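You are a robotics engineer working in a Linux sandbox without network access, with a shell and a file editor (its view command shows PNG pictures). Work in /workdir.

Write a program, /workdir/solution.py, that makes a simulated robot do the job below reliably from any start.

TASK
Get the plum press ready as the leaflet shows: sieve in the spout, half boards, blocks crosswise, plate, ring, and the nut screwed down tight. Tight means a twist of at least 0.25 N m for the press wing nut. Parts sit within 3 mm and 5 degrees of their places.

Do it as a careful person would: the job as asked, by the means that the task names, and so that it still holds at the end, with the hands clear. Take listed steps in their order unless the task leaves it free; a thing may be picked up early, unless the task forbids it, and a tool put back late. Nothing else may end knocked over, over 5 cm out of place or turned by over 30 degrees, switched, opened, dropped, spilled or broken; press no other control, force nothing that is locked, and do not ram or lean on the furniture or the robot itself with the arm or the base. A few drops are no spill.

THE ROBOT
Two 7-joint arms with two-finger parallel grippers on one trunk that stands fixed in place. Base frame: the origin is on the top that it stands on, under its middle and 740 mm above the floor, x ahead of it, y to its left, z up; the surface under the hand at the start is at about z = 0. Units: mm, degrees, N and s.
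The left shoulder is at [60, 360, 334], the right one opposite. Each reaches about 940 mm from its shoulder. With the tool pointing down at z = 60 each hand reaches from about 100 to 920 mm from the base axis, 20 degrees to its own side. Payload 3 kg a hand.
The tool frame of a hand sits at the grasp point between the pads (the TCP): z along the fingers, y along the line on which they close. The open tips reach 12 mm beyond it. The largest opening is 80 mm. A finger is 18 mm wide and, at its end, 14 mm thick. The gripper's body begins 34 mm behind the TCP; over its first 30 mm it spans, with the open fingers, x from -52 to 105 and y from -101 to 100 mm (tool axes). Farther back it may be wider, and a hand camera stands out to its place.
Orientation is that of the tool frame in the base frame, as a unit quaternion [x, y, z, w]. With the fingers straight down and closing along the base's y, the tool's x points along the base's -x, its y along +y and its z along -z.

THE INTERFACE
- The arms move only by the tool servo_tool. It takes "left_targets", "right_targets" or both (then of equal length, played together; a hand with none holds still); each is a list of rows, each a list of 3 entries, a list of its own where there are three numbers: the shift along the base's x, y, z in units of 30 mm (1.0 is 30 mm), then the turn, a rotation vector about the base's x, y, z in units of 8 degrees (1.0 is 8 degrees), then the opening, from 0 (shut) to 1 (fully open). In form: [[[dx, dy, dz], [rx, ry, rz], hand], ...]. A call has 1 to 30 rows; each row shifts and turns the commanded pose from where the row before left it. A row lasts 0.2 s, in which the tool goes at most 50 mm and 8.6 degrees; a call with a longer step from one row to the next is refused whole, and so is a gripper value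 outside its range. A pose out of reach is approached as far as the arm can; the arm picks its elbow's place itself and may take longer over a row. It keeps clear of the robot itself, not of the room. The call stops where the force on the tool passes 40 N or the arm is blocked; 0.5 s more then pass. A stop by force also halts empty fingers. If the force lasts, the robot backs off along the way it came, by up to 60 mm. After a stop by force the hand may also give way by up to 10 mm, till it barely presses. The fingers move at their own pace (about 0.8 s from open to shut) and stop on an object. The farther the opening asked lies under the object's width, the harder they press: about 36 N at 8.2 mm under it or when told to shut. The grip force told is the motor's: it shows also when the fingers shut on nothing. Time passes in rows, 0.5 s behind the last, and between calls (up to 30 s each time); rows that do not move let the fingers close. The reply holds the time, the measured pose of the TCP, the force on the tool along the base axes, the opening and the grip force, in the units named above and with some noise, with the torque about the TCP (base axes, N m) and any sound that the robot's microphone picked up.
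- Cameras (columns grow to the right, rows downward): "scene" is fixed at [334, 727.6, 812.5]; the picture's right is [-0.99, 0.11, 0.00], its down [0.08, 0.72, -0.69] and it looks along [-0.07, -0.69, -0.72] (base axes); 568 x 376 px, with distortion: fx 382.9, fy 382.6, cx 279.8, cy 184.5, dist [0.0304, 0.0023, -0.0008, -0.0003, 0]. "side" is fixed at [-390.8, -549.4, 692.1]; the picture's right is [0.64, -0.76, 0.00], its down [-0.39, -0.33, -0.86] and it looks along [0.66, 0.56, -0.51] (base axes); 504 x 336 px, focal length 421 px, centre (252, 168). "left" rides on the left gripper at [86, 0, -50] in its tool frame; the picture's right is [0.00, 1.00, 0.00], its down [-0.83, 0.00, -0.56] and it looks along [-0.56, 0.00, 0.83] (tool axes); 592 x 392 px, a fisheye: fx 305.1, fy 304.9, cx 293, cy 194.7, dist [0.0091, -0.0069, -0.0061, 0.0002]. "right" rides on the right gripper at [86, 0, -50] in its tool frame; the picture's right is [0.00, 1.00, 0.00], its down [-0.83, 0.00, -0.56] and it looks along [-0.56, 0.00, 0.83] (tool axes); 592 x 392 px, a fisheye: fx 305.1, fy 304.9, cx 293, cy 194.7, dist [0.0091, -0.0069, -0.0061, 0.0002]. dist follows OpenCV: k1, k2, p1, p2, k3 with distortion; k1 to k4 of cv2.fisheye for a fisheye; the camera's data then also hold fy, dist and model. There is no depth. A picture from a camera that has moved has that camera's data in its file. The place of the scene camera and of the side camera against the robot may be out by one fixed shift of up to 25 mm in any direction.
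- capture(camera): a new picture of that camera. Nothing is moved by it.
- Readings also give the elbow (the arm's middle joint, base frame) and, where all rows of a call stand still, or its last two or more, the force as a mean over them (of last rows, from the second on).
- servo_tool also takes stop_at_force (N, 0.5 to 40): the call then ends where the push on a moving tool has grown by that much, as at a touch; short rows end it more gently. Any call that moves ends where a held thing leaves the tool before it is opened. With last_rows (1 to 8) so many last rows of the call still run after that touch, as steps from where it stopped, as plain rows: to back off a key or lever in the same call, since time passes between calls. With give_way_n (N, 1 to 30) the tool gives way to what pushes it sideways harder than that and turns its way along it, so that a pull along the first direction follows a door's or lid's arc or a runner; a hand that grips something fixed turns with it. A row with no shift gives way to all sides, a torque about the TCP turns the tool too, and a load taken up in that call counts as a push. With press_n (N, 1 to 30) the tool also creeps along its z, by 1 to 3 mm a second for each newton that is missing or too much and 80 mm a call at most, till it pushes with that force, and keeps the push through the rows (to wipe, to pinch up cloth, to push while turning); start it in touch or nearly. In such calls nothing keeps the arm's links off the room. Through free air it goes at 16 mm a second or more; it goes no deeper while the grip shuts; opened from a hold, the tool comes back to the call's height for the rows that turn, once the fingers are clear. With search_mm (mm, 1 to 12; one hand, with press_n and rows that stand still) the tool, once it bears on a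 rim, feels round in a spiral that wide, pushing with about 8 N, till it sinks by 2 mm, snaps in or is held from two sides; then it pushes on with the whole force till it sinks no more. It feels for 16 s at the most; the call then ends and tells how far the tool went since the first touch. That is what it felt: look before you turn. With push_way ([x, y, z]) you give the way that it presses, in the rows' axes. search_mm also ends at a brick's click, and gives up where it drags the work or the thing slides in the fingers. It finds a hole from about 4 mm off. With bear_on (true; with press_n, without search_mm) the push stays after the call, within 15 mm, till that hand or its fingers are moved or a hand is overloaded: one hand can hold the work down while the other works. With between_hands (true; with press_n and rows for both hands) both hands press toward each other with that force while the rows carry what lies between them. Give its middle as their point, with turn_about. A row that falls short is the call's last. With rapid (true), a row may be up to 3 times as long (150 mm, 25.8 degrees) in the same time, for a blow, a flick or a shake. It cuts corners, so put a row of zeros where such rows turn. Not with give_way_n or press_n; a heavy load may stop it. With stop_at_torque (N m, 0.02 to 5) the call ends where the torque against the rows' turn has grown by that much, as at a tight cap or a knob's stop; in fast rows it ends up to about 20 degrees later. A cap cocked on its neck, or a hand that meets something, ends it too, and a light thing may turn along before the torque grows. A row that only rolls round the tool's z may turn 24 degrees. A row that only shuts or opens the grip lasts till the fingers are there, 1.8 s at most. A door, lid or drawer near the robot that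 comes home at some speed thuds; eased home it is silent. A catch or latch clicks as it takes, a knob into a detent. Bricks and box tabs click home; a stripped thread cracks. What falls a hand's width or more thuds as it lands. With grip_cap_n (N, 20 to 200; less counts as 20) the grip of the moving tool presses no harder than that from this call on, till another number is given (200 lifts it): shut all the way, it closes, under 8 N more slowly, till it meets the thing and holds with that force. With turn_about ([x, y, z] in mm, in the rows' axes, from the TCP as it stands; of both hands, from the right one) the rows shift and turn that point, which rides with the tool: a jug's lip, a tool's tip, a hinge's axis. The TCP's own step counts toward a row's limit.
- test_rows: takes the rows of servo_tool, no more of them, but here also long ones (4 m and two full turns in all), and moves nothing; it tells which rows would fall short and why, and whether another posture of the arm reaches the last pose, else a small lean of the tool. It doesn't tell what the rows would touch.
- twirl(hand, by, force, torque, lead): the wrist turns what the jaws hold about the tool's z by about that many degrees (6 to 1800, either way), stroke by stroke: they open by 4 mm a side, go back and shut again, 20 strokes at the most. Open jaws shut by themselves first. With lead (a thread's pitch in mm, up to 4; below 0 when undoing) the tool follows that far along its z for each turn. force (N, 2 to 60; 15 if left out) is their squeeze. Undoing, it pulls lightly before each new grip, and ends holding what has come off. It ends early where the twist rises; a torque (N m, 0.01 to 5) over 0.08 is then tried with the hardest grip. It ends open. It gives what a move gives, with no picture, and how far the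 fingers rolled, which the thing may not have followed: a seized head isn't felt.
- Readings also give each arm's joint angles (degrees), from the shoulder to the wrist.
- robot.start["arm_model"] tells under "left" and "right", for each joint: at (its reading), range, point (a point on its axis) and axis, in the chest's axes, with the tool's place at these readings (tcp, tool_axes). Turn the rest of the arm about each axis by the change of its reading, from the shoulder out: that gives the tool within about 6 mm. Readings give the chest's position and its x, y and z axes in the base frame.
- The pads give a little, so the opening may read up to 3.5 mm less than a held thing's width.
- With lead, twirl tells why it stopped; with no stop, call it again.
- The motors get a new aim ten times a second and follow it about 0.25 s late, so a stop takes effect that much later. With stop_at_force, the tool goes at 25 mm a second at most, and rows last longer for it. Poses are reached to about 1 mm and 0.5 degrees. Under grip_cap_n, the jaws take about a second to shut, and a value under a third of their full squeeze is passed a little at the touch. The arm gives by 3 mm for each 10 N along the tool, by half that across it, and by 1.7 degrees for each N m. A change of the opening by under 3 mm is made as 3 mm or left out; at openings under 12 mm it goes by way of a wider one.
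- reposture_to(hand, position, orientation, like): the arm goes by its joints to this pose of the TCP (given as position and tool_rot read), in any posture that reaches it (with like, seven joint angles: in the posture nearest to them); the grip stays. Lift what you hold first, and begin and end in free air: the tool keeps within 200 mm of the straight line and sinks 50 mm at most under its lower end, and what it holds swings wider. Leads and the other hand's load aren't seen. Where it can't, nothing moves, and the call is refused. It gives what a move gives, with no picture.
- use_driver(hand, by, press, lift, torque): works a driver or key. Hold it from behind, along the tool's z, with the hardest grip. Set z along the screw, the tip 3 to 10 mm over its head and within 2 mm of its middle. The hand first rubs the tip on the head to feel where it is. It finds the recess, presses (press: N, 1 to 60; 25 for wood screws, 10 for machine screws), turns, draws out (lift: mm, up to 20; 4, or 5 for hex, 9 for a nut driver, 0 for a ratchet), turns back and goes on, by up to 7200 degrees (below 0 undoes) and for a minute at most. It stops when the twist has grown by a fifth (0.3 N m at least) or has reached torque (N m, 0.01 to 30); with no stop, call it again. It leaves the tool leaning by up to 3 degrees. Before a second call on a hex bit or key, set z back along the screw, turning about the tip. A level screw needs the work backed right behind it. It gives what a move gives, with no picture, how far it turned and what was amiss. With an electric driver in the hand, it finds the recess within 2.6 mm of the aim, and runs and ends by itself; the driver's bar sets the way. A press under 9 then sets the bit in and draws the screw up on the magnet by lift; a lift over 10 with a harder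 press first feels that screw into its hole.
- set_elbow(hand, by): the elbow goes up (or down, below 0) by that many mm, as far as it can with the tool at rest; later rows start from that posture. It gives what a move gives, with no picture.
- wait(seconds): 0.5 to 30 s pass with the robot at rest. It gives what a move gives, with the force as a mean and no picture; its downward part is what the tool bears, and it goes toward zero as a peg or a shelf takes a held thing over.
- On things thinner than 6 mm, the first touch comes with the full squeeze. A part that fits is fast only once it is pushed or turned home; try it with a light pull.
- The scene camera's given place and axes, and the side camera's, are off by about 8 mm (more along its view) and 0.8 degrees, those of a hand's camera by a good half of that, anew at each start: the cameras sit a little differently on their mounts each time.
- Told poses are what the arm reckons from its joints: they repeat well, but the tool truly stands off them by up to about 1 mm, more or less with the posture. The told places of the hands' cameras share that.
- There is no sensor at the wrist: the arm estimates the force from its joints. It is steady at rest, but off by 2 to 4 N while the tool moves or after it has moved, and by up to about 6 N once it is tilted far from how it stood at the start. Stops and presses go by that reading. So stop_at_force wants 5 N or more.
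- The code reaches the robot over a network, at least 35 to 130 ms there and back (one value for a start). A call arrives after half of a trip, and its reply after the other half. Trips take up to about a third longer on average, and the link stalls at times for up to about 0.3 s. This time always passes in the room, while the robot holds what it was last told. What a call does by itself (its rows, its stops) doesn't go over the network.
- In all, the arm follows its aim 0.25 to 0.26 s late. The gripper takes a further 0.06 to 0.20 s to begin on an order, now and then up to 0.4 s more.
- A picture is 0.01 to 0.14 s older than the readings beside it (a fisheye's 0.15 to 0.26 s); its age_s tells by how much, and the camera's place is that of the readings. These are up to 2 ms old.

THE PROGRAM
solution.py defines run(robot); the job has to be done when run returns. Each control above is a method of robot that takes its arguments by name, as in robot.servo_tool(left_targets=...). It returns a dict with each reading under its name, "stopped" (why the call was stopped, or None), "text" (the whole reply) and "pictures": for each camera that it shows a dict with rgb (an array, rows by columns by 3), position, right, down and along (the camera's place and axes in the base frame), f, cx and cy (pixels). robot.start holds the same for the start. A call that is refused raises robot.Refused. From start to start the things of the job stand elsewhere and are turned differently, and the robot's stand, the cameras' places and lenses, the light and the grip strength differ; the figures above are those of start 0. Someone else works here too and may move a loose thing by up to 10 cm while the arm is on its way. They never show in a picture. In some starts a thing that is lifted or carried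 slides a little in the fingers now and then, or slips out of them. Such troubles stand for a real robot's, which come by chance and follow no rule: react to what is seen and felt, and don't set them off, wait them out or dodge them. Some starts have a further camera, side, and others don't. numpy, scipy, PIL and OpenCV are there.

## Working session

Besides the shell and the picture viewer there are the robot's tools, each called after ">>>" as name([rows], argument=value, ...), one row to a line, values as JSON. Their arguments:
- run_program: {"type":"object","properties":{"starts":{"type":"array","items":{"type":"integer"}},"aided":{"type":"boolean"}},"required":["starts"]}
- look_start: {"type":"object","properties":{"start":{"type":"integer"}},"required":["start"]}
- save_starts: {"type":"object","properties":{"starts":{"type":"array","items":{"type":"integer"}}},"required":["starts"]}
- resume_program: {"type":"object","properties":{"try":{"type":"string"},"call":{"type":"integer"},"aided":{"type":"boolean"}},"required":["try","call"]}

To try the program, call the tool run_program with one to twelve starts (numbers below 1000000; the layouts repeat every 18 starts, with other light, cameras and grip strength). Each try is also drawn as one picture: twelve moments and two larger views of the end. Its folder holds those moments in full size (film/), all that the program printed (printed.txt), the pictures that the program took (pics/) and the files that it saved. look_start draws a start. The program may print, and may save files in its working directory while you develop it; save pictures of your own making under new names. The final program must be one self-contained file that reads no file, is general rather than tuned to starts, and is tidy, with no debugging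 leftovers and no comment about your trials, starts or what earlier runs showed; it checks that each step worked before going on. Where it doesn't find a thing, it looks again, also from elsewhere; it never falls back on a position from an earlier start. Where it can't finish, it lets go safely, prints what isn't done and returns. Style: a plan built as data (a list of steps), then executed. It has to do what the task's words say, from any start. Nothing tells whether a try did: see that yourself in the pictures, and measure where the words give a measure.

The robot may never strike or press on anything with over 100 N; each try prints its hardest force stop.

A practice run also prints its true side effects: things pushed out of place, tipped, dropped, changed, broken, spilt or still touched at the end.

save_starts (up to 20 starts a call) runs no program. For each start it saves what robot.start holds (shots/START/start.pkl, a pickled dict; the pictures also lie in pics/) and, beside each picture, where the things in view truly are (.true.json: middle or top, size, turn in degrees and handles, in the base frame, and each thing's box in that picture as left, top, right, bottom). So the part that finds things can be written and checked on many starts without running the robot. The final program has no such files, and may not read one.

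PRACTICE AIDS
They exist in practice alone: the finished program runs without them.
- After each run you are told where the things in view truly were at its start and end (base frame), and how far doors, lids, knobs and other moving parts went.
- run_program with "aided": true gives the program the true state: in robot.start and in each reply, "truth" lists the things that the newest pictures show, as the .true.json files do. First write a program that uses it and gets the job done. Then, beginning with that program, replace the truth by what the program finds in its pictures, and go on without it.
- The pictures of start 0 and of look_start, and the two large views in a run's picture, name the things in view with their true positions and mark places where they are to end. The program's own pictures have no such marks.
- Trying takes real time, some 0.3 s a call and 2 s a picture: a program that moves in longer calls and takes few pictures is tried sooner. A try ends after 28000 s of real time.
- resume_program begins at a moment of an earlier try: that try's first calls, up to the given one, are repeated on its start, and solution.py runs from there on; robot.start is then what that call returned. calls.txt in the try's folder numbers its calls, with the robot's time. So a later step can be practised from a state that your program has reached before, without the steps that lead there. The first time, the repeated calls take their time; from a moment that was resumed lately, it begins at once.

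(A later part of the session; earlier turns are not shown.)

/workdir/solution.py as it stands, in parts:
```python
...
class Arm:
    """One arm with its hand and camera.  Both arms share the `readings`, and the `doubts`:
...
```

>>> run_program(starts=[186,196,197,198,199,200,201,202,203,204,205,206], aided=false)

```text
start 186: the program ran to its end; ended at 932 s after 568 calls; force stops 0; side effects: none; picture: runs/047_start186/film.png
truly, at the start (base frame, mm): half board middle [216.0, 2.0, 14.0], turned -99.0 degrees; half board middle [336.0, -24.0, 14.0], turned -63.0 degrees; notched block middle [221.0, 306.0, 11.0], turned 10.0 degrees; notched block middle [239.0, 380.0, 11.0], turned -5.0 degrees; notched block middle [281.0, 500.0, 11.0], turned -33.0 degrees; notched block middle [411.0, 325.0, 11.0], turned -23.0 degrees; notched block middle [397.0, 400.0, 11.0], turned -6.0 degrees; notched block middle [410.0, 474.0, 11.0], turned 6.0 degrees; pressure plate middle [131.0, -160.0, 11.0], turned -118.0 degrees; thrust ring middle [258.0, -179.0, 5.0], turned -94.0 degrees; juice sieve middle [330.0, -165.0, 15.0], turned -98.0 degrees; press wing nut middle [451.0, -45.0, 12.0], turned -77.0 degrees
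truly, at the end (base frame, mm): half board middle [382.0, 150.0, 178.0], turned -91.0 degrees; half board middle [318.0, 149.0, 178.0], turned 91.0 degrees; notched block middle [349.0, 182.0, 223.0], turned 0.0 degrees; notched block middle [350.0, 182.0, 189.0], turned 0.0 degrees; notched block middle [317.0, 150.0, 206.0], turned -90.0 degrees; notched block middle [350.0, 119.0, 223.0], turned 0.0 degrees; notched block middle [350.0, 118.0, 189.0], turned 0.0 degrees; notched block middle [382.0, 150.0, 206.0], turned -90.0 degrees; pressure plate middle [349.0, 149.0, 244.0], turned -74.0 degrees; thrust ring middle [350.0, 149.0, 259.0], turned -79.0 degrees; juice sieve middle [234.0, 150.0, 99.0], turned 56.0 degrees; press wing nut middle [350.0, 150.0, 275.0], turned -141.0 degrees
far half board: the board slipped out of the hand
layer 3, block 2: the block had to be drawn into the open
nut on the spindle: the nut slipped out of the hand
The press is ready.

start 196: the program ran to its end; ended at 1253 s after 803 calls; force stops 0; side effects: none; picture: runs/047_start196/film.png
truly, at the start (base frame, mm): half board middle [66.0, -140.0, 14.0], turned -121.0 degrees; half board middle [441.0, -74.0, 14.0], turned -54.0 degrees; notched block middle [165.0, 85.0, 11.0], turned 0.0 degrees; notched block middle [104.0, 132.0, 11.0], turned 0.0 degrees; notched block middle [154.0, 222.0, 11.0], turned 9.0 degrees; notched block middle [402.0, 176.0, 11.0], turned 3.0 degrees; notched block middle [371.0, 238.0, 11.0], turned 4.0 degrees; notched block middle [308.0, 350.0, 11.0], turned -18.0 degrees; pressure plate middle [206.0, -366.0, 11.0], turned -125.0 degrees; thrust ring middle [259.0, -238.0, 5.0], turned -111.0 degrees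; juice sieve middle [417.0, -324.0, 15.0], turned -55.0 degrees; press wing nut middle [441.0, -193.0, 12.0], turned -84.0 degrees; press leaflet middle [623.0, 368.0, 133.0], turned -88.0 degrees
truly, at the end (base frame, mm): half board middle [269.0, 0.0, 178.0], turned 91.0 degrees; half board middle [331.0, -1.0, 178.0], turned -90.0 degrees; notched block middle [300.0, -31.0, 223.0], turned 179.0 degrees; notched block middle [269.0, 0.0, 206.0], turned -90.0 degrees; notched block middle [332.0, 0.0, 206.0], turned -90.0 degrees; notched block middle [300.0, -32.0, 189.0], turned 0.0 degrees; notched block middle [300.0, 31.0, 189.0], turned 0.0 degrees; notched block middle [300.0, 33.0, 223.0], turned 0.0 degrees; pressure plate middle [300.0, 0.0, 244.0], turned -48.0 degrees; thrust ring middle [300.0, -1.0, 259.0], turned -37.0 degrees; juice sieve middle [183.0, 1.0, 99.0], turned 125.0 degrees; press wing nut middle [300.0, 0.0, 276.0], turned 67.0 degrees; press leaflet middle [623.0, 368.0, 133.0], turned -88.0 degrees
near half board: the part had to change its hold
layer 1, block 1: the block slipped out of the hand
layer 2, block 2: the part had to change its hold
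layer 3, block 2: the block slipped out of the hand
nut on the spindle: the nut slipped out of the hand
nut on the spindle: the part had to change its hold
nut on the spindle: the nut did not go in
nut on the spindle: the nut did not go in
nut on the spindle: the nut did not go in
nut on the spindle: the part had to change its hold
The press is ready.

start 197: the program ran to its end; ended at 792 s after 479 calls; force stops 0; side effects: none; picture: runs/047_start197/film.png
truly, at the start (base frame, mm): half board middle [235.0, -282.0, 14.0], turned -82.0 degrees; half board middle [350.0, -213.0, 14.0], turned -104.0 degrees; notched block middle [254.0, 83.0, 11.0], turned 19.0 degrees; notched block middle [180.0, 171.0, 11.0], turned -22.0 degrees; notched block middle [162.0, 261.0, 11.0], turned 10.0 degrees; notched block middle [407.0, 91.0, 11.0], turned 15.0 degrees; notched block middle [379.0, 173.0, 11.0], turned 30.0 degrees; notched block middle [307.0, 281.0, 11.0], turned -4.0 degrees; pressure plate middle [265.0, -425.0, 11.0], turned -102.0 degrees; thrust ring middle [368.0, -335.0, 5.0], turned -124.0 degrees; juice sieve middle [567.0, -257.0, 15.0], turned -79.0 degrees; press wing nut middle [466.0, -229.0, 12.0], turned -61.0 degrees; press leaflet middle [691.0, 193.0, 133.0], turned -87.0 degrees
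truly, at the end (base frame, mm): half board middle [381.0, -50.0, 178.0], turned -90.0 degrees; half board middle [319.0, -50.0, 178.0], turned 90.0 degrees; notched block middle [350.0, -18.0, 223.0], turned 0.0 degrees; notched block middle [318.0, -50.0, 206.0], turned -90.0 degrees; notched block middle [350.0, -83.0, 223.0], turned 0.0 degrees; notched block middle [382.0, -50.0, 206.0], turned -90.0 degrees; notched block middle [350.0, -17.0, 189.0], turned 0.0 degrees; notched block middle [350.0, -83.0, 189.0], turned -1.0 degrees; pressure plate middle [349.0, -49.0, 244.0], turned -43.0 degrees; thrust ring middle [350.0, -50.0, 259.0], turned -94.0 degrees; juice sieve middle [234.0, -50.0, 99.0], turned 85.0 degrees; press wing nut middle [350.0, -50.0, 276.0], turned 60.0 degrees
layer 3, block 2: the block had to be drawn into the open
The press is ready.

start 198: the program ran to its end; ended at 896 s after 547 calls; force stops 0; side effects: none; picture: runs/047_start198/film.png
truly, at the start (base frame, mm): half board middle [169.0, -170.0, 14.0], turned -71.0 degrees; half board middle [388.0, -116.0, 14.0], turned -73.0 degrees; notched block middle [140.0, 132.0, 11.0], turned 33.0 degrees; notched block middle [231.0, 238.0, 11.0], turned 0.0 degrees; notched block middle [224.0, 303.0, 11.0], turned 9.0 degrees; notched block middle [288.0, 172.0, 11.0], turned -15.0 degrees; notched block middle [354.0, 246.0, 11.0], turned 3.0 degrees; notched block middle [347.0, 301.0, 11.0], turned 3.0 degrees; pressure plate middle [230.0, -385.0, 11.0], turned -112.0 degrees; thrust ring middle [248.0, -282.0, 5.0], turned -82.0 degrees; juice sieve middle [291.0, -204.0, 15.0], turned -81.0 degrees; press wing nut middle [515.0, -136.0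, 12.0], turned -83.0 degrees; press leaflet middle [569.0, 227.0, 133.0], turned -104.0 degrees
truly, at the end (base frame, mm): half board middle [267.0, 1.0, 178.0], turned 89.0 degrees; half board middle [331.0, -1.0, 178.0], turned -90.0 degrees; notched block middle [300.0, 32.0, 223.0], turned -180.0 degrees; notched block middle [267.0, -1.0, 206.0], turned -90.0 degrees; notched block middle [300.0, 32.0, 189.0], turned 0.0 degrees; notched block middle [300.0, -33.0, 223.0], turned 180.0 degrees; notched block middle [332.0, 0.0, 206.0], turned -90.0 degrees; notched block middle [299.0, -32.0, 189.0], turned 0.0 degrees; pressure plate middle [301.0, 0.0, 244.0], turned -21.0 degrees; thrust ring middle [300.0, 1.0, 259.0], turned -38.0 degrees; juice sieve middle [183.0, 0.0, 99.0], turned 85.0 degrees; press wing nut middle [300.0, 0.0, 276.0], turned -28.0 degrees
layer 2, block 2: the block is not where it was
The press is ready.

start 199: the program ran to its end; ended at 1025 s after 567 calls; force stops 0; side effects: none; picture: runs/047_start199/film.png
truly, at the start (base frame, mm): half board middle [170.0, 10.0, 14.0], turned -79.0 degrees; half board middle [373.0, -56.0, 14.0], turned -99.0 degrees; notched block middle [169.0, 235.0, 11.0], turned 12.0 degrees; notched block middle [278.0, 324.0, 11.0], turned 33.0 degrees; notched block middle [182.0, 456.0, 11.0], turned -1.0 degrees; notched block middle [411.0, 310.0, 11.0], turned -42.0 degrees; notched block middle [403.0, 391.0, 11.0], turned 7.0 degrees; notched block middle [382.0, 478.0, 11.0], turned 0.0 degrees; pressure plate middle [174.0, -208.0, 11.0], turned -59.0 degrees; thrust ring middle [429.0, -203.0, 5.0], turned -99.0 degrees; juice sieve middle [585.0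, -20.0, 15.0], turned -70.0 degrees; press wing nut middle [459.0, 45.0, 12.0], turned -94.0 degrees; press leaflet middle [590.0, 341.0, 133.0], turned -90.0 degrees
truly, at the end (base frame, mm): half board middle [319.0, 150.0, 178.0], turned 90.0 degrees; half board middle [382.0, 150.0, 178.0], turned -90.0 degrees; notched block middle [350.0, 182.0, 223.0], turned 0.0 degrees; notched block middle [318.0, 150.0, 206.0], turned -90.0 degrees; notched block middle [382.0, 150.0, 206.0], turned -90.0 degrees; notched block middle [350.0, 119.0, 223.0], turned -1.0 degrees; notched block middle [350.0, 182.0, 189.0], turned 0.0 degrees; notched block middle [350.0, 118.0, 189.0], turned 0.0 degrees; pressure plate middle [350.0, 149.0, 244.0], turned -30.0 degrees; thrust ring middle [350.0, 150.0, 259.0], turned -53.0 degrees; juice sieve middle [233.0, 151.0, 99.0], turned 35.0 degrees; press wing nut middle [350.0, 150.0, 276.0], turned -26.0 degrees
near half board: the part had to change its hold
layer 3, block 2: the block can't be got at
layer 3, block 2: the block had to be drawn into the open
layer 3, block 2: the block had to be drawn into the open
The press is ready.

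start 200: the program ran to its end; ended at 937 s after 601 calls; force stops 0; side effects: none; picture: runs/047_start200/film.png
truly, at the start (base frame, mm): half board middle [216.0, -247.0, 14.0], turned -80.0 degrees; half board middle [347.0, -150.0, 14.0], turned -103.0 degrees; notched block middle [138.0, 115.0, 11.0], turned 19.0 degrees; notched block middle [162.0, 200.0, 11.0], turned 7.0 degrees; notched block middle [192.0, 292.0, 11.0], turned 41.0 degrees; notched block middle [339.0, 105.0, 11.0], turned 4.0 degrees; notched block middle [332.0, 220.0, 11.0], turned -13.0 degrees; notched block middle [423.0, 291.0, 11.0], turned 4.0 degrees; pressure plate middle [241.0, -381.0, 11.0], turned -84.0 degrees; thrust ring middle [346.0, -370.0, 5.0], turned -110.0 degrees; juice sieve middle [513.0, -247.0, 15.0], turned -117.0 degrees; press wing nut middle [473.0, -110.0, 12.0], turned -107.0 degrees; press leaflet middle [611.0, 182.0, 133.0], turned -90.0 degrees
truly, at the end (base frame, mm): half board middle [331.0, 0.0, 178.0], turned -90.0 degrees; half board middle [269.0, -1.0, 178.0], turned 91.0 degrees; notched block middle [300.0, -32.0, 223.0], turned -180.0 degrees; notched block middle [300.0, 32.0, 189.0], turned 0.0 degrees; notched block middle [267.0, 0.0, 206.0], turned -90.0 degrees; notched block middle [299.0, 32.0, 223.0], turned 0.0 degrees; notched block middle [300.0, -33.0, 189.0], turned 0.0 degrees; notched block middle [332.0, 0.0, 206.0], turned -90.0 degrees; pressure plate middle [300.0, 0.0, 244.0], turned 50.0 degrees; thrust ring middle [300.0, -1.0, 259.0], turned 5.0 degrees; juice sieve middle [183.0, 0.0, 99.0], turned 34.0 degrees; press wing nut middle [300.0, 0.0, 276.0], turned -32.0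 degrees
plate: the plate slipped out of the hand
ring: the ring slipped out of the hand
The press is ready.

start 201: the program ran to its end; ended at 875 s after 520 calls; force stops 1, the hardest at 40 N; side effects: none; picture: runs/047_start201/film.png
truly, at the start (base frame, mm): half board middle [218.0, -268.0, 14.0], turned -60.0 degrees; half board middle [362.0, -184.0, 14.0], turned -113.0 degrees; notched block middle [251.0, 105.0, 11.0], turned -26.0 degrees; notched block middle [219.0, 198.0, 11.0], turned -9.0 degrees; notched block middle [199.0, 273.0, 11.0], turned -1.0 degrees; notched block middle [433.0, 126.0, 11.0], turned -4.0 degrees; notched block middle [346.0, 189.0, 11.0], turned 20.0 degrees; notched block middle [358.0, 293.0, 11.0], turned 24.0 degrees; pressure plate middle [276.0, -448.0, 11.0], turned -113.0 degrees; thrust ring middle [382.0, -362.0, 5.0], turned -63.0 degrees; juice sieve middle [472.0, -276.0, 15.0], turned -125.0 degrees; press wing nut middle [500.0, -180.0, 12.0], turned -101.0 degrees; press leaflet middle [651.0, 182.0, 133.0], turned -74.0 degrees
truly, at the end (base frame, mm): half board middle [382.0, -50.0, 178.0], turned -90.0 degrees; half board middle [319.0, -51.0, 178.0], turned 90.0 degrees; notched block middle [350.0, -18.0, 223.0], turned 180.0 degrees; notched block middle [318.0, -50.0, 206.0], turned -90.0 degrees; notched block middle [350.0, -82.0, 223.0], turned 0.0 degrees; notched block middle [350.0, -18.0, 189.0], turned 0.0 degrees; notched block middle [382.0, -50.0, 206.0], turned -89.0 degrees; notched block middle [350.0, -82.0, 189.0], turned 0.0 degrees; pressure plate middle [350.0, -49.0, 244.0], turned -52.0 degrees; thrust ring middle [349.0, -51.0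, 259.0], turned -18.0 degrees; juice sieve middle [233.0, -50.0, 99.0], turned 25.0 degrees; press wing nut middle [350.0, -50.0, 275.0], turned -60.0 degrees
far half board: the board is not where it was
near half board: the part had to change its hold
The press is ready.

start 202: the program ran to its end; ended at 852 s after 507 calls; force stops 0; side effects: none; picture: runs/047_start202/film.png
truly, at the start (base frame, mm): half board middle [230.0, -96.0, 14.0], turned -126.0 degrees; half board middle [402.0, -123.0, 14.0], turned -99.0 degrees; notched block middle [271.0, 218.0, 11.0], turned 25.0 degrees; notched block middle [252.0, 302.0, 11.0], turned -4.0 degrees; notched block middle [284.0, 395.0, 11.0], turned -31.0 degrees; notched block middle [497.0, 121.0, 11.0], turned 18.0 degrees; notched block middle [419.0, 213.0, 11.0], turned -7.0 degrees; notched block middle [426.0, 364.0, 11.0], turned 23.0 degrees; pressure plate middle [218.0, -278.0, 11.0], turned -95.0 degrees; thrust ring middle [434.0, -306.0, 5.0], turned -57.0 degrees; juice sieve middle [510.0, -222.0, 15.0], turned -93.0 degrees; press wing nut middle [530.0, -105.0, 12.0], turned -54.0 degrees; press leaflet middle [632.0, 393.0, 133.0], turned -98.0 degrees
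truly, at the end (base frame, mm): half board middle [318.0, 50.0, 178.0], turned 91.0 degrees; half board middle [381.0, 50.0, 178.0], turned -90.0 degrees; notched block middle [350.0, 16.0, 223.0], turned -1.0 degrees; notched block middle [382.0, 49.0, 206.0], turned -90.0 degrees; notched block middle [350.0, 82.0, 189.0], turned 0.0 degrees; notched block middle [350.0, 82.0, 223.0], turned 0.0 degrees; notched block middle [318.0, 49.0, 206.0], turned -91.0 degrees; notched block middle [350.0, 17.0, 189.0], turned 0.0 degrees; pressure plate middle [350.0, 51.0, 244.0], turned -66.0 degrees; thrust ring middle [350.0, 50.0, 259.0], turned -13.0 degrees; juice sieve middle [233.0, 50.0, 99.0], turned 25.0 degrees; press wing nut middle [350.0, 50.0, 275.0], turned -50.0 degrees; press leaflet middle [632.0, 393.0, 133.0], turned -98.0 degrees
near half board: the part had to change its hold
layer 3, block 2: the part had to change its hold
The press is ready.

start 203: the program ran to its end; ended at 824 s after 505 calls; force stops 0; side effects: none; picture: runs/047_start203/film.png
truly, at the start (base frame, mm): half board middle [178.0, -127.0, 14.0], turned -89.0 degrees; half board middle [312.0, -180.0, 14.0], turned -87.0 degrees; notched block middle [214.0, 93.0, 11.0], turned -10.0 degrees; notched block middle [203.0, 166.0, 11.0], turned -18.0 degrees; notched block middle [207.0, 259.0, 11.0], turned -22.0 degrees; notched block middle [394.0, 114.0, 11.0], turned 14.0 degrees; notched block middle [355.0, 213.0, 11.0], turned -4.0 degrees; notched block middle [368.0, 322.0, 11.0], turned 18.0 degrees; pressure plate middle [222.0, -374.0, 11.0], turned -109.0 degrees; thrust ring middle [369.0, -309.0, 5.0], turned -72.0 degrees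; juice sieve middle [394.0, -200.0, 15.0], turned -103.0 degrees; press wing nut middle [479.0, -135.0, 12.0], turned -89.0 degrees; press leaflet middle [645.0, 360.0, 133.0], turned -104.0 degrees
truly, at the end (base frame, mm): half board middle [319.0, 0.0, 178.0], turned 89.0 degrees; half board middle [381.0, -1.0, 178.0], turned -90.0 degrees; notched block middle [350.0, 32.0, 223.0], turned 180.0 degrees; notched block middle [350.0, -32.0, 223.0], turned 0.0 degrees; notched block middle [382.0, 0.0, 206.0], turned -90.0 degrees; notched block middle [317.0, 0.0, 206.0], turned -90.0 degrees; notched block middle [350.0, 31.0, 189.0], turned 0.0 degrees; notched block middle [349.0, -33.0, 189.0], turned 0.0 degrees; pressure plate middle [350.0, 0.0, 244.0], turned -49.0 degrees; thrust ring middle [350.0, -1.0, 259.0], turned -43.0 degrees; juice sieve middle [233.0, 1.0, 99.0], turned 62.0 degrees; press wing nut middle [350.0, 0.0, 275.0], turned -55.0 degrees; press leaflet middle [645.0, 360.0, 133.0], turned -104.0 degrees
near half board: the part had to change its hold
The press is ready.

start 204: the program ran to its end; ended at 890 s after 533 calls; force stops 0; side effects: none; picture: runs/047_start204/film.png
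truly, at the start (base frame, mm): half board middle [216.0, 2.0, 14.0], turned -99.0 degrees; half board middle [336.0, -24.0, 14.0], turned -63.0 degrees; notched block middle [221.0, 306.0, 11.0], turned 10.0 degrees; notched block middle [239.0, 380.0, 11.0], turned -5.0 degrees; notched block middle [281.0, 500.0, 11.0], turned -33.0 degrees; notched block middle [411.0, 325.0, 11.0], turned -23.0 degrees; notched block middle [397.0, 400.0, 11.0], turned -6.0 degrees; notched block middle [410.0, 474.0, 11.0], turned 6.0 degrees; pressure plate middle [131.0, -160.0, 11.0], turned -118.0 degrees; thrust ring middle [258.0, -179.0, 5.0], turned -94.0 degrees; juice sieve middle [330.0, -165.0, 15.0], turned -98.0 degrees; press wing nut middle [451.0, -45.0, 12.0], turned -77.0 degrees; press leaflet middle [634.0, 327.0, 133.0], turned -75.0 degrees
truly, at the end (base frame, mm): half board middle [382.0, 149.0, 178.0], turned -91.0 degrees; half board middle [319.0, 150.0, 178.0], turned 90.0 degrees; notched block middle [350.0, 182.0, 223.0], turned 0.0 degrees; notched block middle [349.0, 182.0, 189.0], turned 0.0 degrees; notched block middle [317.0, 150.0, 206.0], turned -91.0 degrees; notched block middle [350.0, 117.0, 223.0], turned 0.0 degrees; notched block middle [350.0, 117.0, 189.0], turned 0.0 degrees; notched block middle [382.0, 150.0, 206.0], turned -90.0 degrees; pressure plate middle [350.0, 149.0, 244.0], turned -73.0 degrees; thrust ring middle [350.0, 150.0, 259.0], turned -64.0 degrees; juice sieve middle [233.0, 150.0, 99.0], turned 52.0 degrees; press wing nut middle [350.0, 150.0, 275.0], turned -142.0 degrees
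layer 3, block 2: the block had to be drawn into the open
nut screwed down tight: the nut is not yet down and tight
The press is ready.

start 205: the program ran to its end; ended at 960 s after 556 calls; force stops 0; side effects: none; picture: runs/047_start205/film.png
truly, at the start (base frame, mm): half board middle [145.0, 31.0, 14.0], turned -58.0 degrees; half board middle [445.0, 11.0, 14.0], turned -98.0 degrees; notched block middle [187.0, 254.0, 11.0], turned 31.0 degrees; notched block middle [279.0, 337.0, 11.0], turned -15.0 degrees; notched block middle [221.0, 398.0, 11.0], turned -1.0 degrees; notched block middle [409.0, 285.0, 11.0], turned -18.0 degrees; notched block middle [384.0, 398.0, 11.0], turned 4.0 degrees; notched block middle [381.0, 483.0, 11.0], turned 19.0 degrees; pressure plate middle [143.0, -163.0, 11.0], turned -78.0 degrees; thrust ring middle [292.0, -139.0, 5.0], turned -108.0 degrees; juice sieve middle [442.0, -154.0, 15.0], turned -89.0 degrees; press wing nut middle [561.0, 98.0, 12.0], turned -94.0 degrees; press leaflet middle [650.0, 465.0, 133.0], turned -102.0 degrees; enamel beaker middle [233.0, 150.0, 26.0], turned -90.0 degrees
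truly, at the end (base frame, mm): half board middle [319.0, 149.0, 178.0], turned 90.0 degrees; half board middle [381.0, 150.0, 178.0], turned -90.0 degrees; notched block middle [351.0, 118.0, 223.0], turned 0.0 degrees; notched block middle [317.0, 150.0, 206.0], turned -90.0 degrees; notched block middle [383.0, 150.0, 206.0], turned -90.0 degrees; notched block middle [350.0, 182.0, 223.0], turned 0.0 degrees; notched block middle [350.0, 182.0, 189.0], turned 0.0 degrees; notched block middle [350.0, 117.0, 189.0], turned 0.0 degrees; pressure plate middle [350.0, 149.0, 244.0], turned -48.0 degrees; thrust ring middle [350.0, 149.0, 259.0], turned -95.0 degrees; juice sieve middle [234.0, 150.0, 99.0], turned 31.0 degrees; press wing nut middle [350.0, 150.0, 276.0], turned -45.0 degrees; press leaflet middle [650.0, 465.0, 133.0], turned -102.0 degrees
layer 2, block 2: the block was not to be seen in the hand
layer 3, block 1: the block had to be drawn into the open
layer 3, block 2: the block had to be drawn into the open
The press is ready.

start 206: the program ran to its end; ended at 1097 s after 659 calls; force stops 0; side effects: none; picture: runs/047_start206/film.png
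truly, at the start (base frame, mm): half board middle [198.0, -227.0, 14.0], turned -98.0 degrees; half board middle [304.0, -229.0, 14.0], turned -117.0 degrees; notched block middle [219.0, 60.0, 11.0], turned -26.0 degrees; notched block middle [172.0, 184.0, 11.0], turned -11.0 degrees; notched block middle [269.0, 278.0, 11.0], turned -19.0 degrees; notched block middle [404.0, 76.0, 11.0], turned 24.0 degrees; notched block middle [318.0, 173.0, 11.0], turned 14.0 degrees; notched block middle [421.0, 274.0, 11.0], turned 4.0 degrees; pressure plate middle [231.0, -380.0, 11.0], turned -80.0 degrees; thrust ring middle [414.0, -246.0, 5.0], turned -99.0 degrees; juice sieve middle [551.0, -332.0, 15.0], turned -79.0 degrees; press wing nut middle [495.0, -246.0, 12.0], turned -91.0 degrees; press leaflet middle [618.0, 265.0, 133.0], turned -81.0 degrees
truly, at the end (base frame, mm): half board middle [318.0, -50.0, 178.0], turned 90.0 degrees; half board middle [381.0, -49.0, 178.0], turned -90.0 degrees; notched block middle [318.0, -50.0, 206.0], turned -90.0 degrees; notched block middle [350.0, -17.0, 223.0], turned 180.0 degrees; notched block middle [350.0, -82.0, 223.0], turned 0.0 degrees; notched block middle [382.0, -50.0, 206.0], turned -90.0 degrees; notched block middle [350.0, -17.0, 189.0], turned 1.0 degrees; notched block middle [350.0, -83.0, 189.0], turned 0.0 degrees; pressure plate middle [349.0, -50.0, 244.0], turned -21.0 degrees; thrust ring middle [350.0, -51.0, 259.0], turned -24.0 degrees; juice sieve middle [233.0, -50.0, 99.0], turned 101.0 degrees; press wing nut middle [350.0, -50.0, 276.0], turned -29.0 degrees; press leaflet middle [618.0, 265.0, 133.0], turned -81.0 degrees
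layer 1, block 2: the block is not where it was
layer 3, block 1: the block has shifted
layer 3, block 1: the block was not to be seen in the hand
layer 3, block 2: the block was not to be seen in the hand
The press is ready.
```

```bash
cd /workdir; cmp solution.py tmp/clean_v4.py && echo same; ls runs/047_start201 runs/047_start201/film; grep -v "servo_tool$\|wait$\|capture$\|test_rows$\|set_elbow$" runs/047_start201/calls.txt | head -20; echo; head -5 runs/047_start201/calls.txt; for s in 186 196 197 198 199 200 201 202 203 204 205 206; do echo $s twirls $(grep -c twirl runs/047_start$s/calls.txt) slips $(grep -c "slipped" runs/047_start$s/printed.txt); done
```

```text
same
runs/047_start201:
calls.txt
film
film.png
pics
printed.txt
solution.py

runs/047_start201/film:
00_0s.png
01_35s.png
02_60s.png
03_113s.png
04_143s.png
05_209s.png
06_276s.png
07_381s.png
08_479s.png
09_661s.png
10_774s.png
11_875s.png
513 864.5 s twirl

1 0.2 s test_rows
2 2.5 s servo_tool
3 3.7 s wait
4 3.8 s capture
5 4.1 s test_rows
186 twirls 1 slips 2
196 twirls 1 slips 3
197 twirls 1 slips 0
198 twirls 1 slips 0
199 twirls 1 slips 0
200 twirls 1 slips 2
201 twirls 1 slips 0
202 twirls 1 slips 0
203 twirls 1 slips 0
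204 twirls 2 slips 0
205 twirls 1 slips 0
206 twirls 1 slips 0
```

View /workdir/runs/047_start201/film.png

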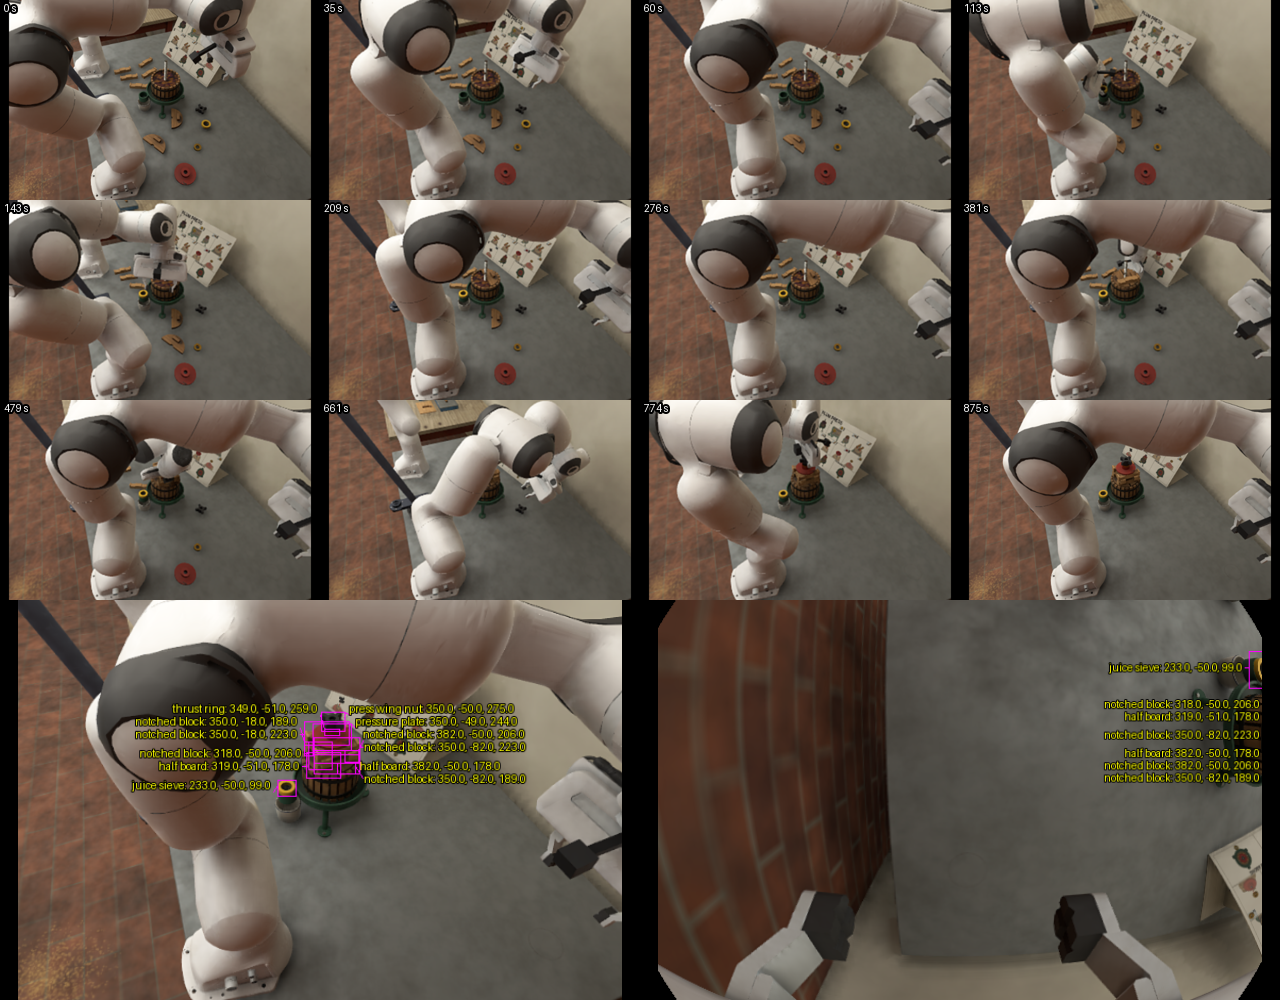

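View /workdir/runs/047_start204/film.png

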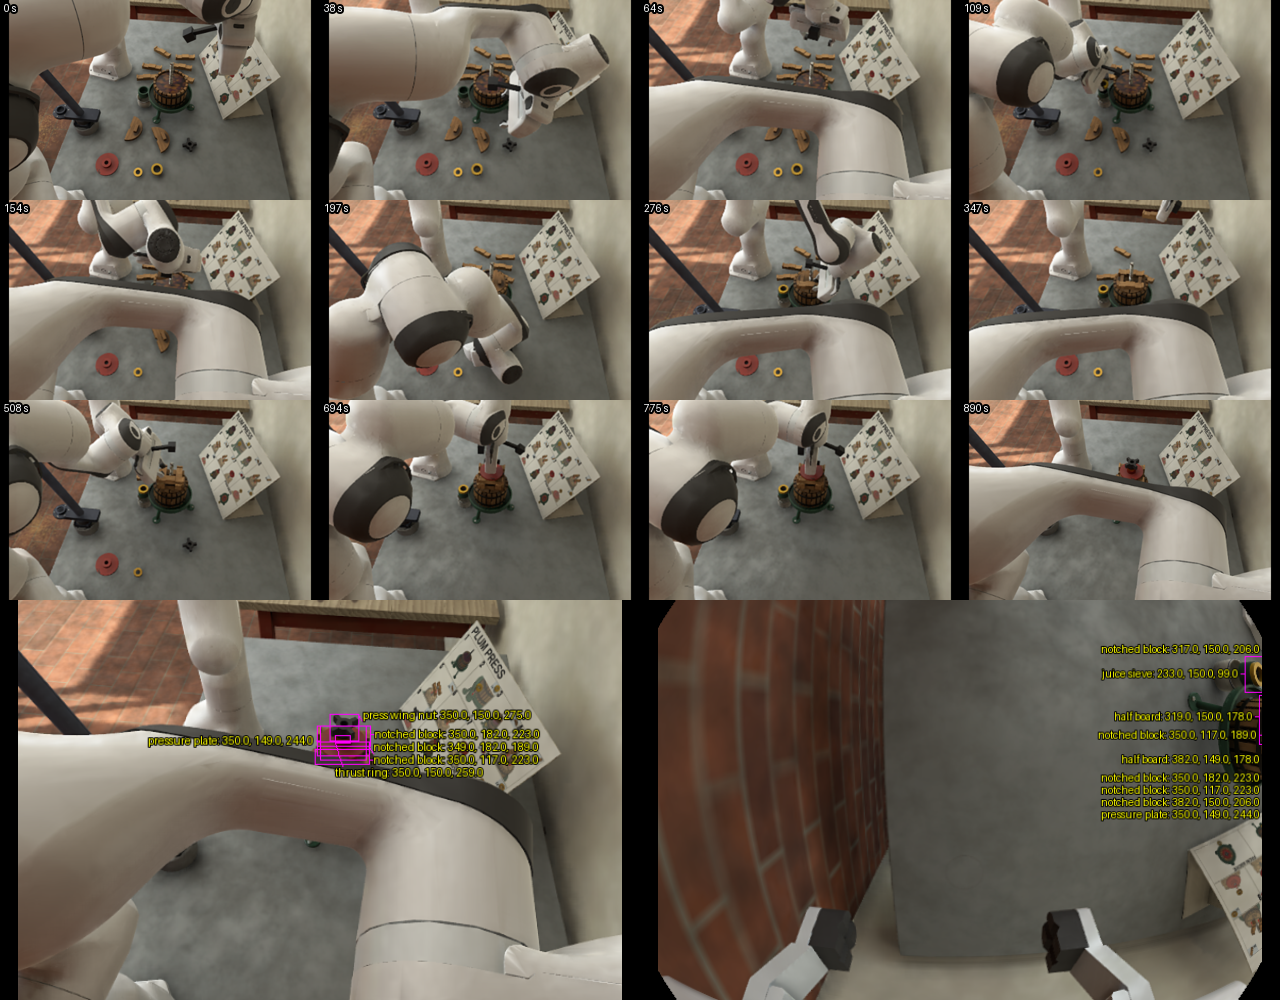

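```bash
cd /workdir; cp tmp/clean_v4.py solution.py; cat >> solution.py <<'E'


import traceback as _tb
_note = Arm.note
def _note2(arm, reply):
    s = reply["stopped"]
    if s:
        where = " > ".join(f"{f.name}:{f.lineno}" for f in _tb.extract_stack()[-6:-1])
        print("STOP", reply["t"], arm.name, reply[arm.name + "_position"], reply[arm.name + "_wrist_force"], str(s)[:150], where)
    return _note(arm, reply)
Arm.note = _note2
E
echo ok
```

```text
ok
```

>>> run_program(starts=[201], aided=false)

```text
start 201: the program ran to its end; ended at 824 s after 493 calls; force stops 0; side effects: none; picture: runs/048_start201/film.png
truly, at the start (base frame, mm): half board middle [218.0, -268.0, 14.0], turned -60.0 degrees; half board middle [362.0, -184.0, 14.0], turned -113.0 degrees; notched block middle [251.0, 105.0, 11.0], turned -26.0 degrees; notched block middle [219.0, 198.0, 11.0], turned -9.0 degrees; notched block middle [199.0, 273.0, 11.0], turned -1.0 degrees; notched block middle [433.0, 126.0, 11.0], turned -4.0 degrees; notched block middle [346.0, 189.0, 11.0], turned 20.0 degrees; notched block middle [358.0, 293.0, 11.0], turned 24.0 degrees; pressure plate middle [276.0, -448.0, 11.0], turned -113.0 degrees; thrust ring middle [382.0, -362.0, 5.0], turned -63.0 degrees; juice sieve middle [472.0, -276.0, 15.0], turned -125.0 degrees; press wing nut middle [500.0, -180.0, 12.0], turned -101.0 degrees; press leaflet middle [651.0, 182.0, 133.0], turned -74.0 degrees
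truly, at the end (base frame, mm): half board middle [381.0, -49.0, 178.0], turned -90.0 degrees; half board middle [318.0, -51.0, 178.0], turned 90.0 degrees; notched block middle [350.0, -17.0, 223.0], turned -180.0 degrees; notched block middle [317.0, -50.0, 206.0], turned -90.0 degrees; notched block middle [350.0, -82.0, 223.0], turned 0.0 degrees; notched block middle [350.0, -18.0, 189.0], turned 0.0 degrees; notched block middle [382.0, -49.0, 206.0], turned -90.0 degrees; notched block middle [350.0, -82.0, 189.0], turned 0.0 degrees; pressure plate middle [349.0, -50.0, 244.0], turned -52.0 degrees; thrust ring middle [349.0, -50.0, 259.0], turned -18.0 degrees; juice sieve middle [233.0, -50.0, 99.0], turned 25.0 degrees; press wing nut middle [350.0, -50.0, 275.0], turned -55.0 degrees
STOP 111.4 right [233.9, -50.4, 118.2] [2.0, -1.4, 0.6] stopped in row 13 (right hand): the force on the tool changed by as much as was asked; the commanded pose now lies on the row's line, as far along as  fit_part:1807 > deliver:1788 > feel_to:1024 > slide:1017 > play:1007
near half board: the part had to change its hold
STOP 636.1 right [350.1, -45.2, 294.2] [2.0, 2.0, -0.3] stopped in row 8 (right hand): the force on the tool changed by as much as was asked; the commanded pose now lies on the row's line, as far along as t fit_part:1807 > deliver:1788 > feel_to:1024 > slide:1017 > play:1007
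STOP 798.5 right [350.2, -50.2, 279.6] [3.3, 3.2, 0.0] stopped in row 8 (right hand): the torque grew by the amount asked; the commanded pose is now the measured one <module>:74 > run:1900 > tighten:1856 > screw:1035 > play:1007
STOP 813.3 right [350.1, -49.9, 279.4] [-0.1, -1.2, -0.6] the twist at the wrist rose to the torque asked for _run_module_as_main:203 > _run_code:88 > <module>:74 > run:1900 > tighten:1862
The press is ready.
```

```bash
cd /workdir; cp tmp/clean_v4.py solution.py
```

```text
(no output)
```

```bash
cd /workdir; cmp solution.py tmp/clean_v4.py && echo clean-restored; sed -n 1,32p solution.py; grep -n -i "debug\|truth\|trial\|pickle\|open(\|traceback\|start [0-9]\|earlier run" solution.py; tail -20 solution.py; python -m pyflakes solution.py 2>&1 | head
```

```text
clean-restored
"""Gets the plum press ready: sieve, half boards, crossed blocks, plate, ring and a tight nut.

Everything is found with the hand cameras, by fitting the edges of solid models to the pictures.
The same models keep the hands clear of things.  Units: mm, degrees, N.  Poses are 4x4 matrices.
"""
from collections import Counter
from contextlib import suppress
from dataclasses import dataclass
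from functools import cached_property, lru_cache
from itertools import compress, islice, product

import cv2
import numpy as np
from scipy.spatial import KDTree
from scipy.spatial.transform import Rotation

# ---------------------------------------------------------------- geometry


def pose(at=(0, 0, 0), yaw=0.0, tilt=0.0, roll=0.0):
    """A pose, or a stack of them."""
    angles = np.stack(np.broadcast_arrays(yaw, tilt, roll), -1)
    frame = np.zeros((*np.broadcast_shapes(angles.shape[:-1], np.shape(at)[:-1]), 4, 4))
    frame[..., :3, :3] = Rotation.from_euler("ZYX", angles, degrees=True).as_matrix()
    frame[..., :3, 3], frame[..., 3, 3] = at, 1
    return frame


def twist(six):
    """The pose given by a shift and a rotation vector, or a stack of them."""
    six = np.asarray(six, float)
    frame = pose(six[..., :3])
    Step("hands clear", "clear"),
]


def run(robot):
    job, setbacks = Job(robot, PLAN), Counter()
    troubles = (Setback, robot.Refused, ValueError)
    while job.todo:
        step = job.todo[0]
        try:
            job.done[step] = getattr(job, step.action)(step)
        except troubles as setback:
            print(f"{step.title}: {setback}")
            setbacks[step] += 1
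            if setbacks[step] == ATTEMPTS or job.readings["t"] > PATIENCE or isinstance(setback, Hopeless):
                with suppress(*troubles):
                    job.clear(step)
                print("Not done:", "; ".join(step.title for step in job.todo))
                return
    print("The press is ready.")
python3.13: No module named pyflakes
```

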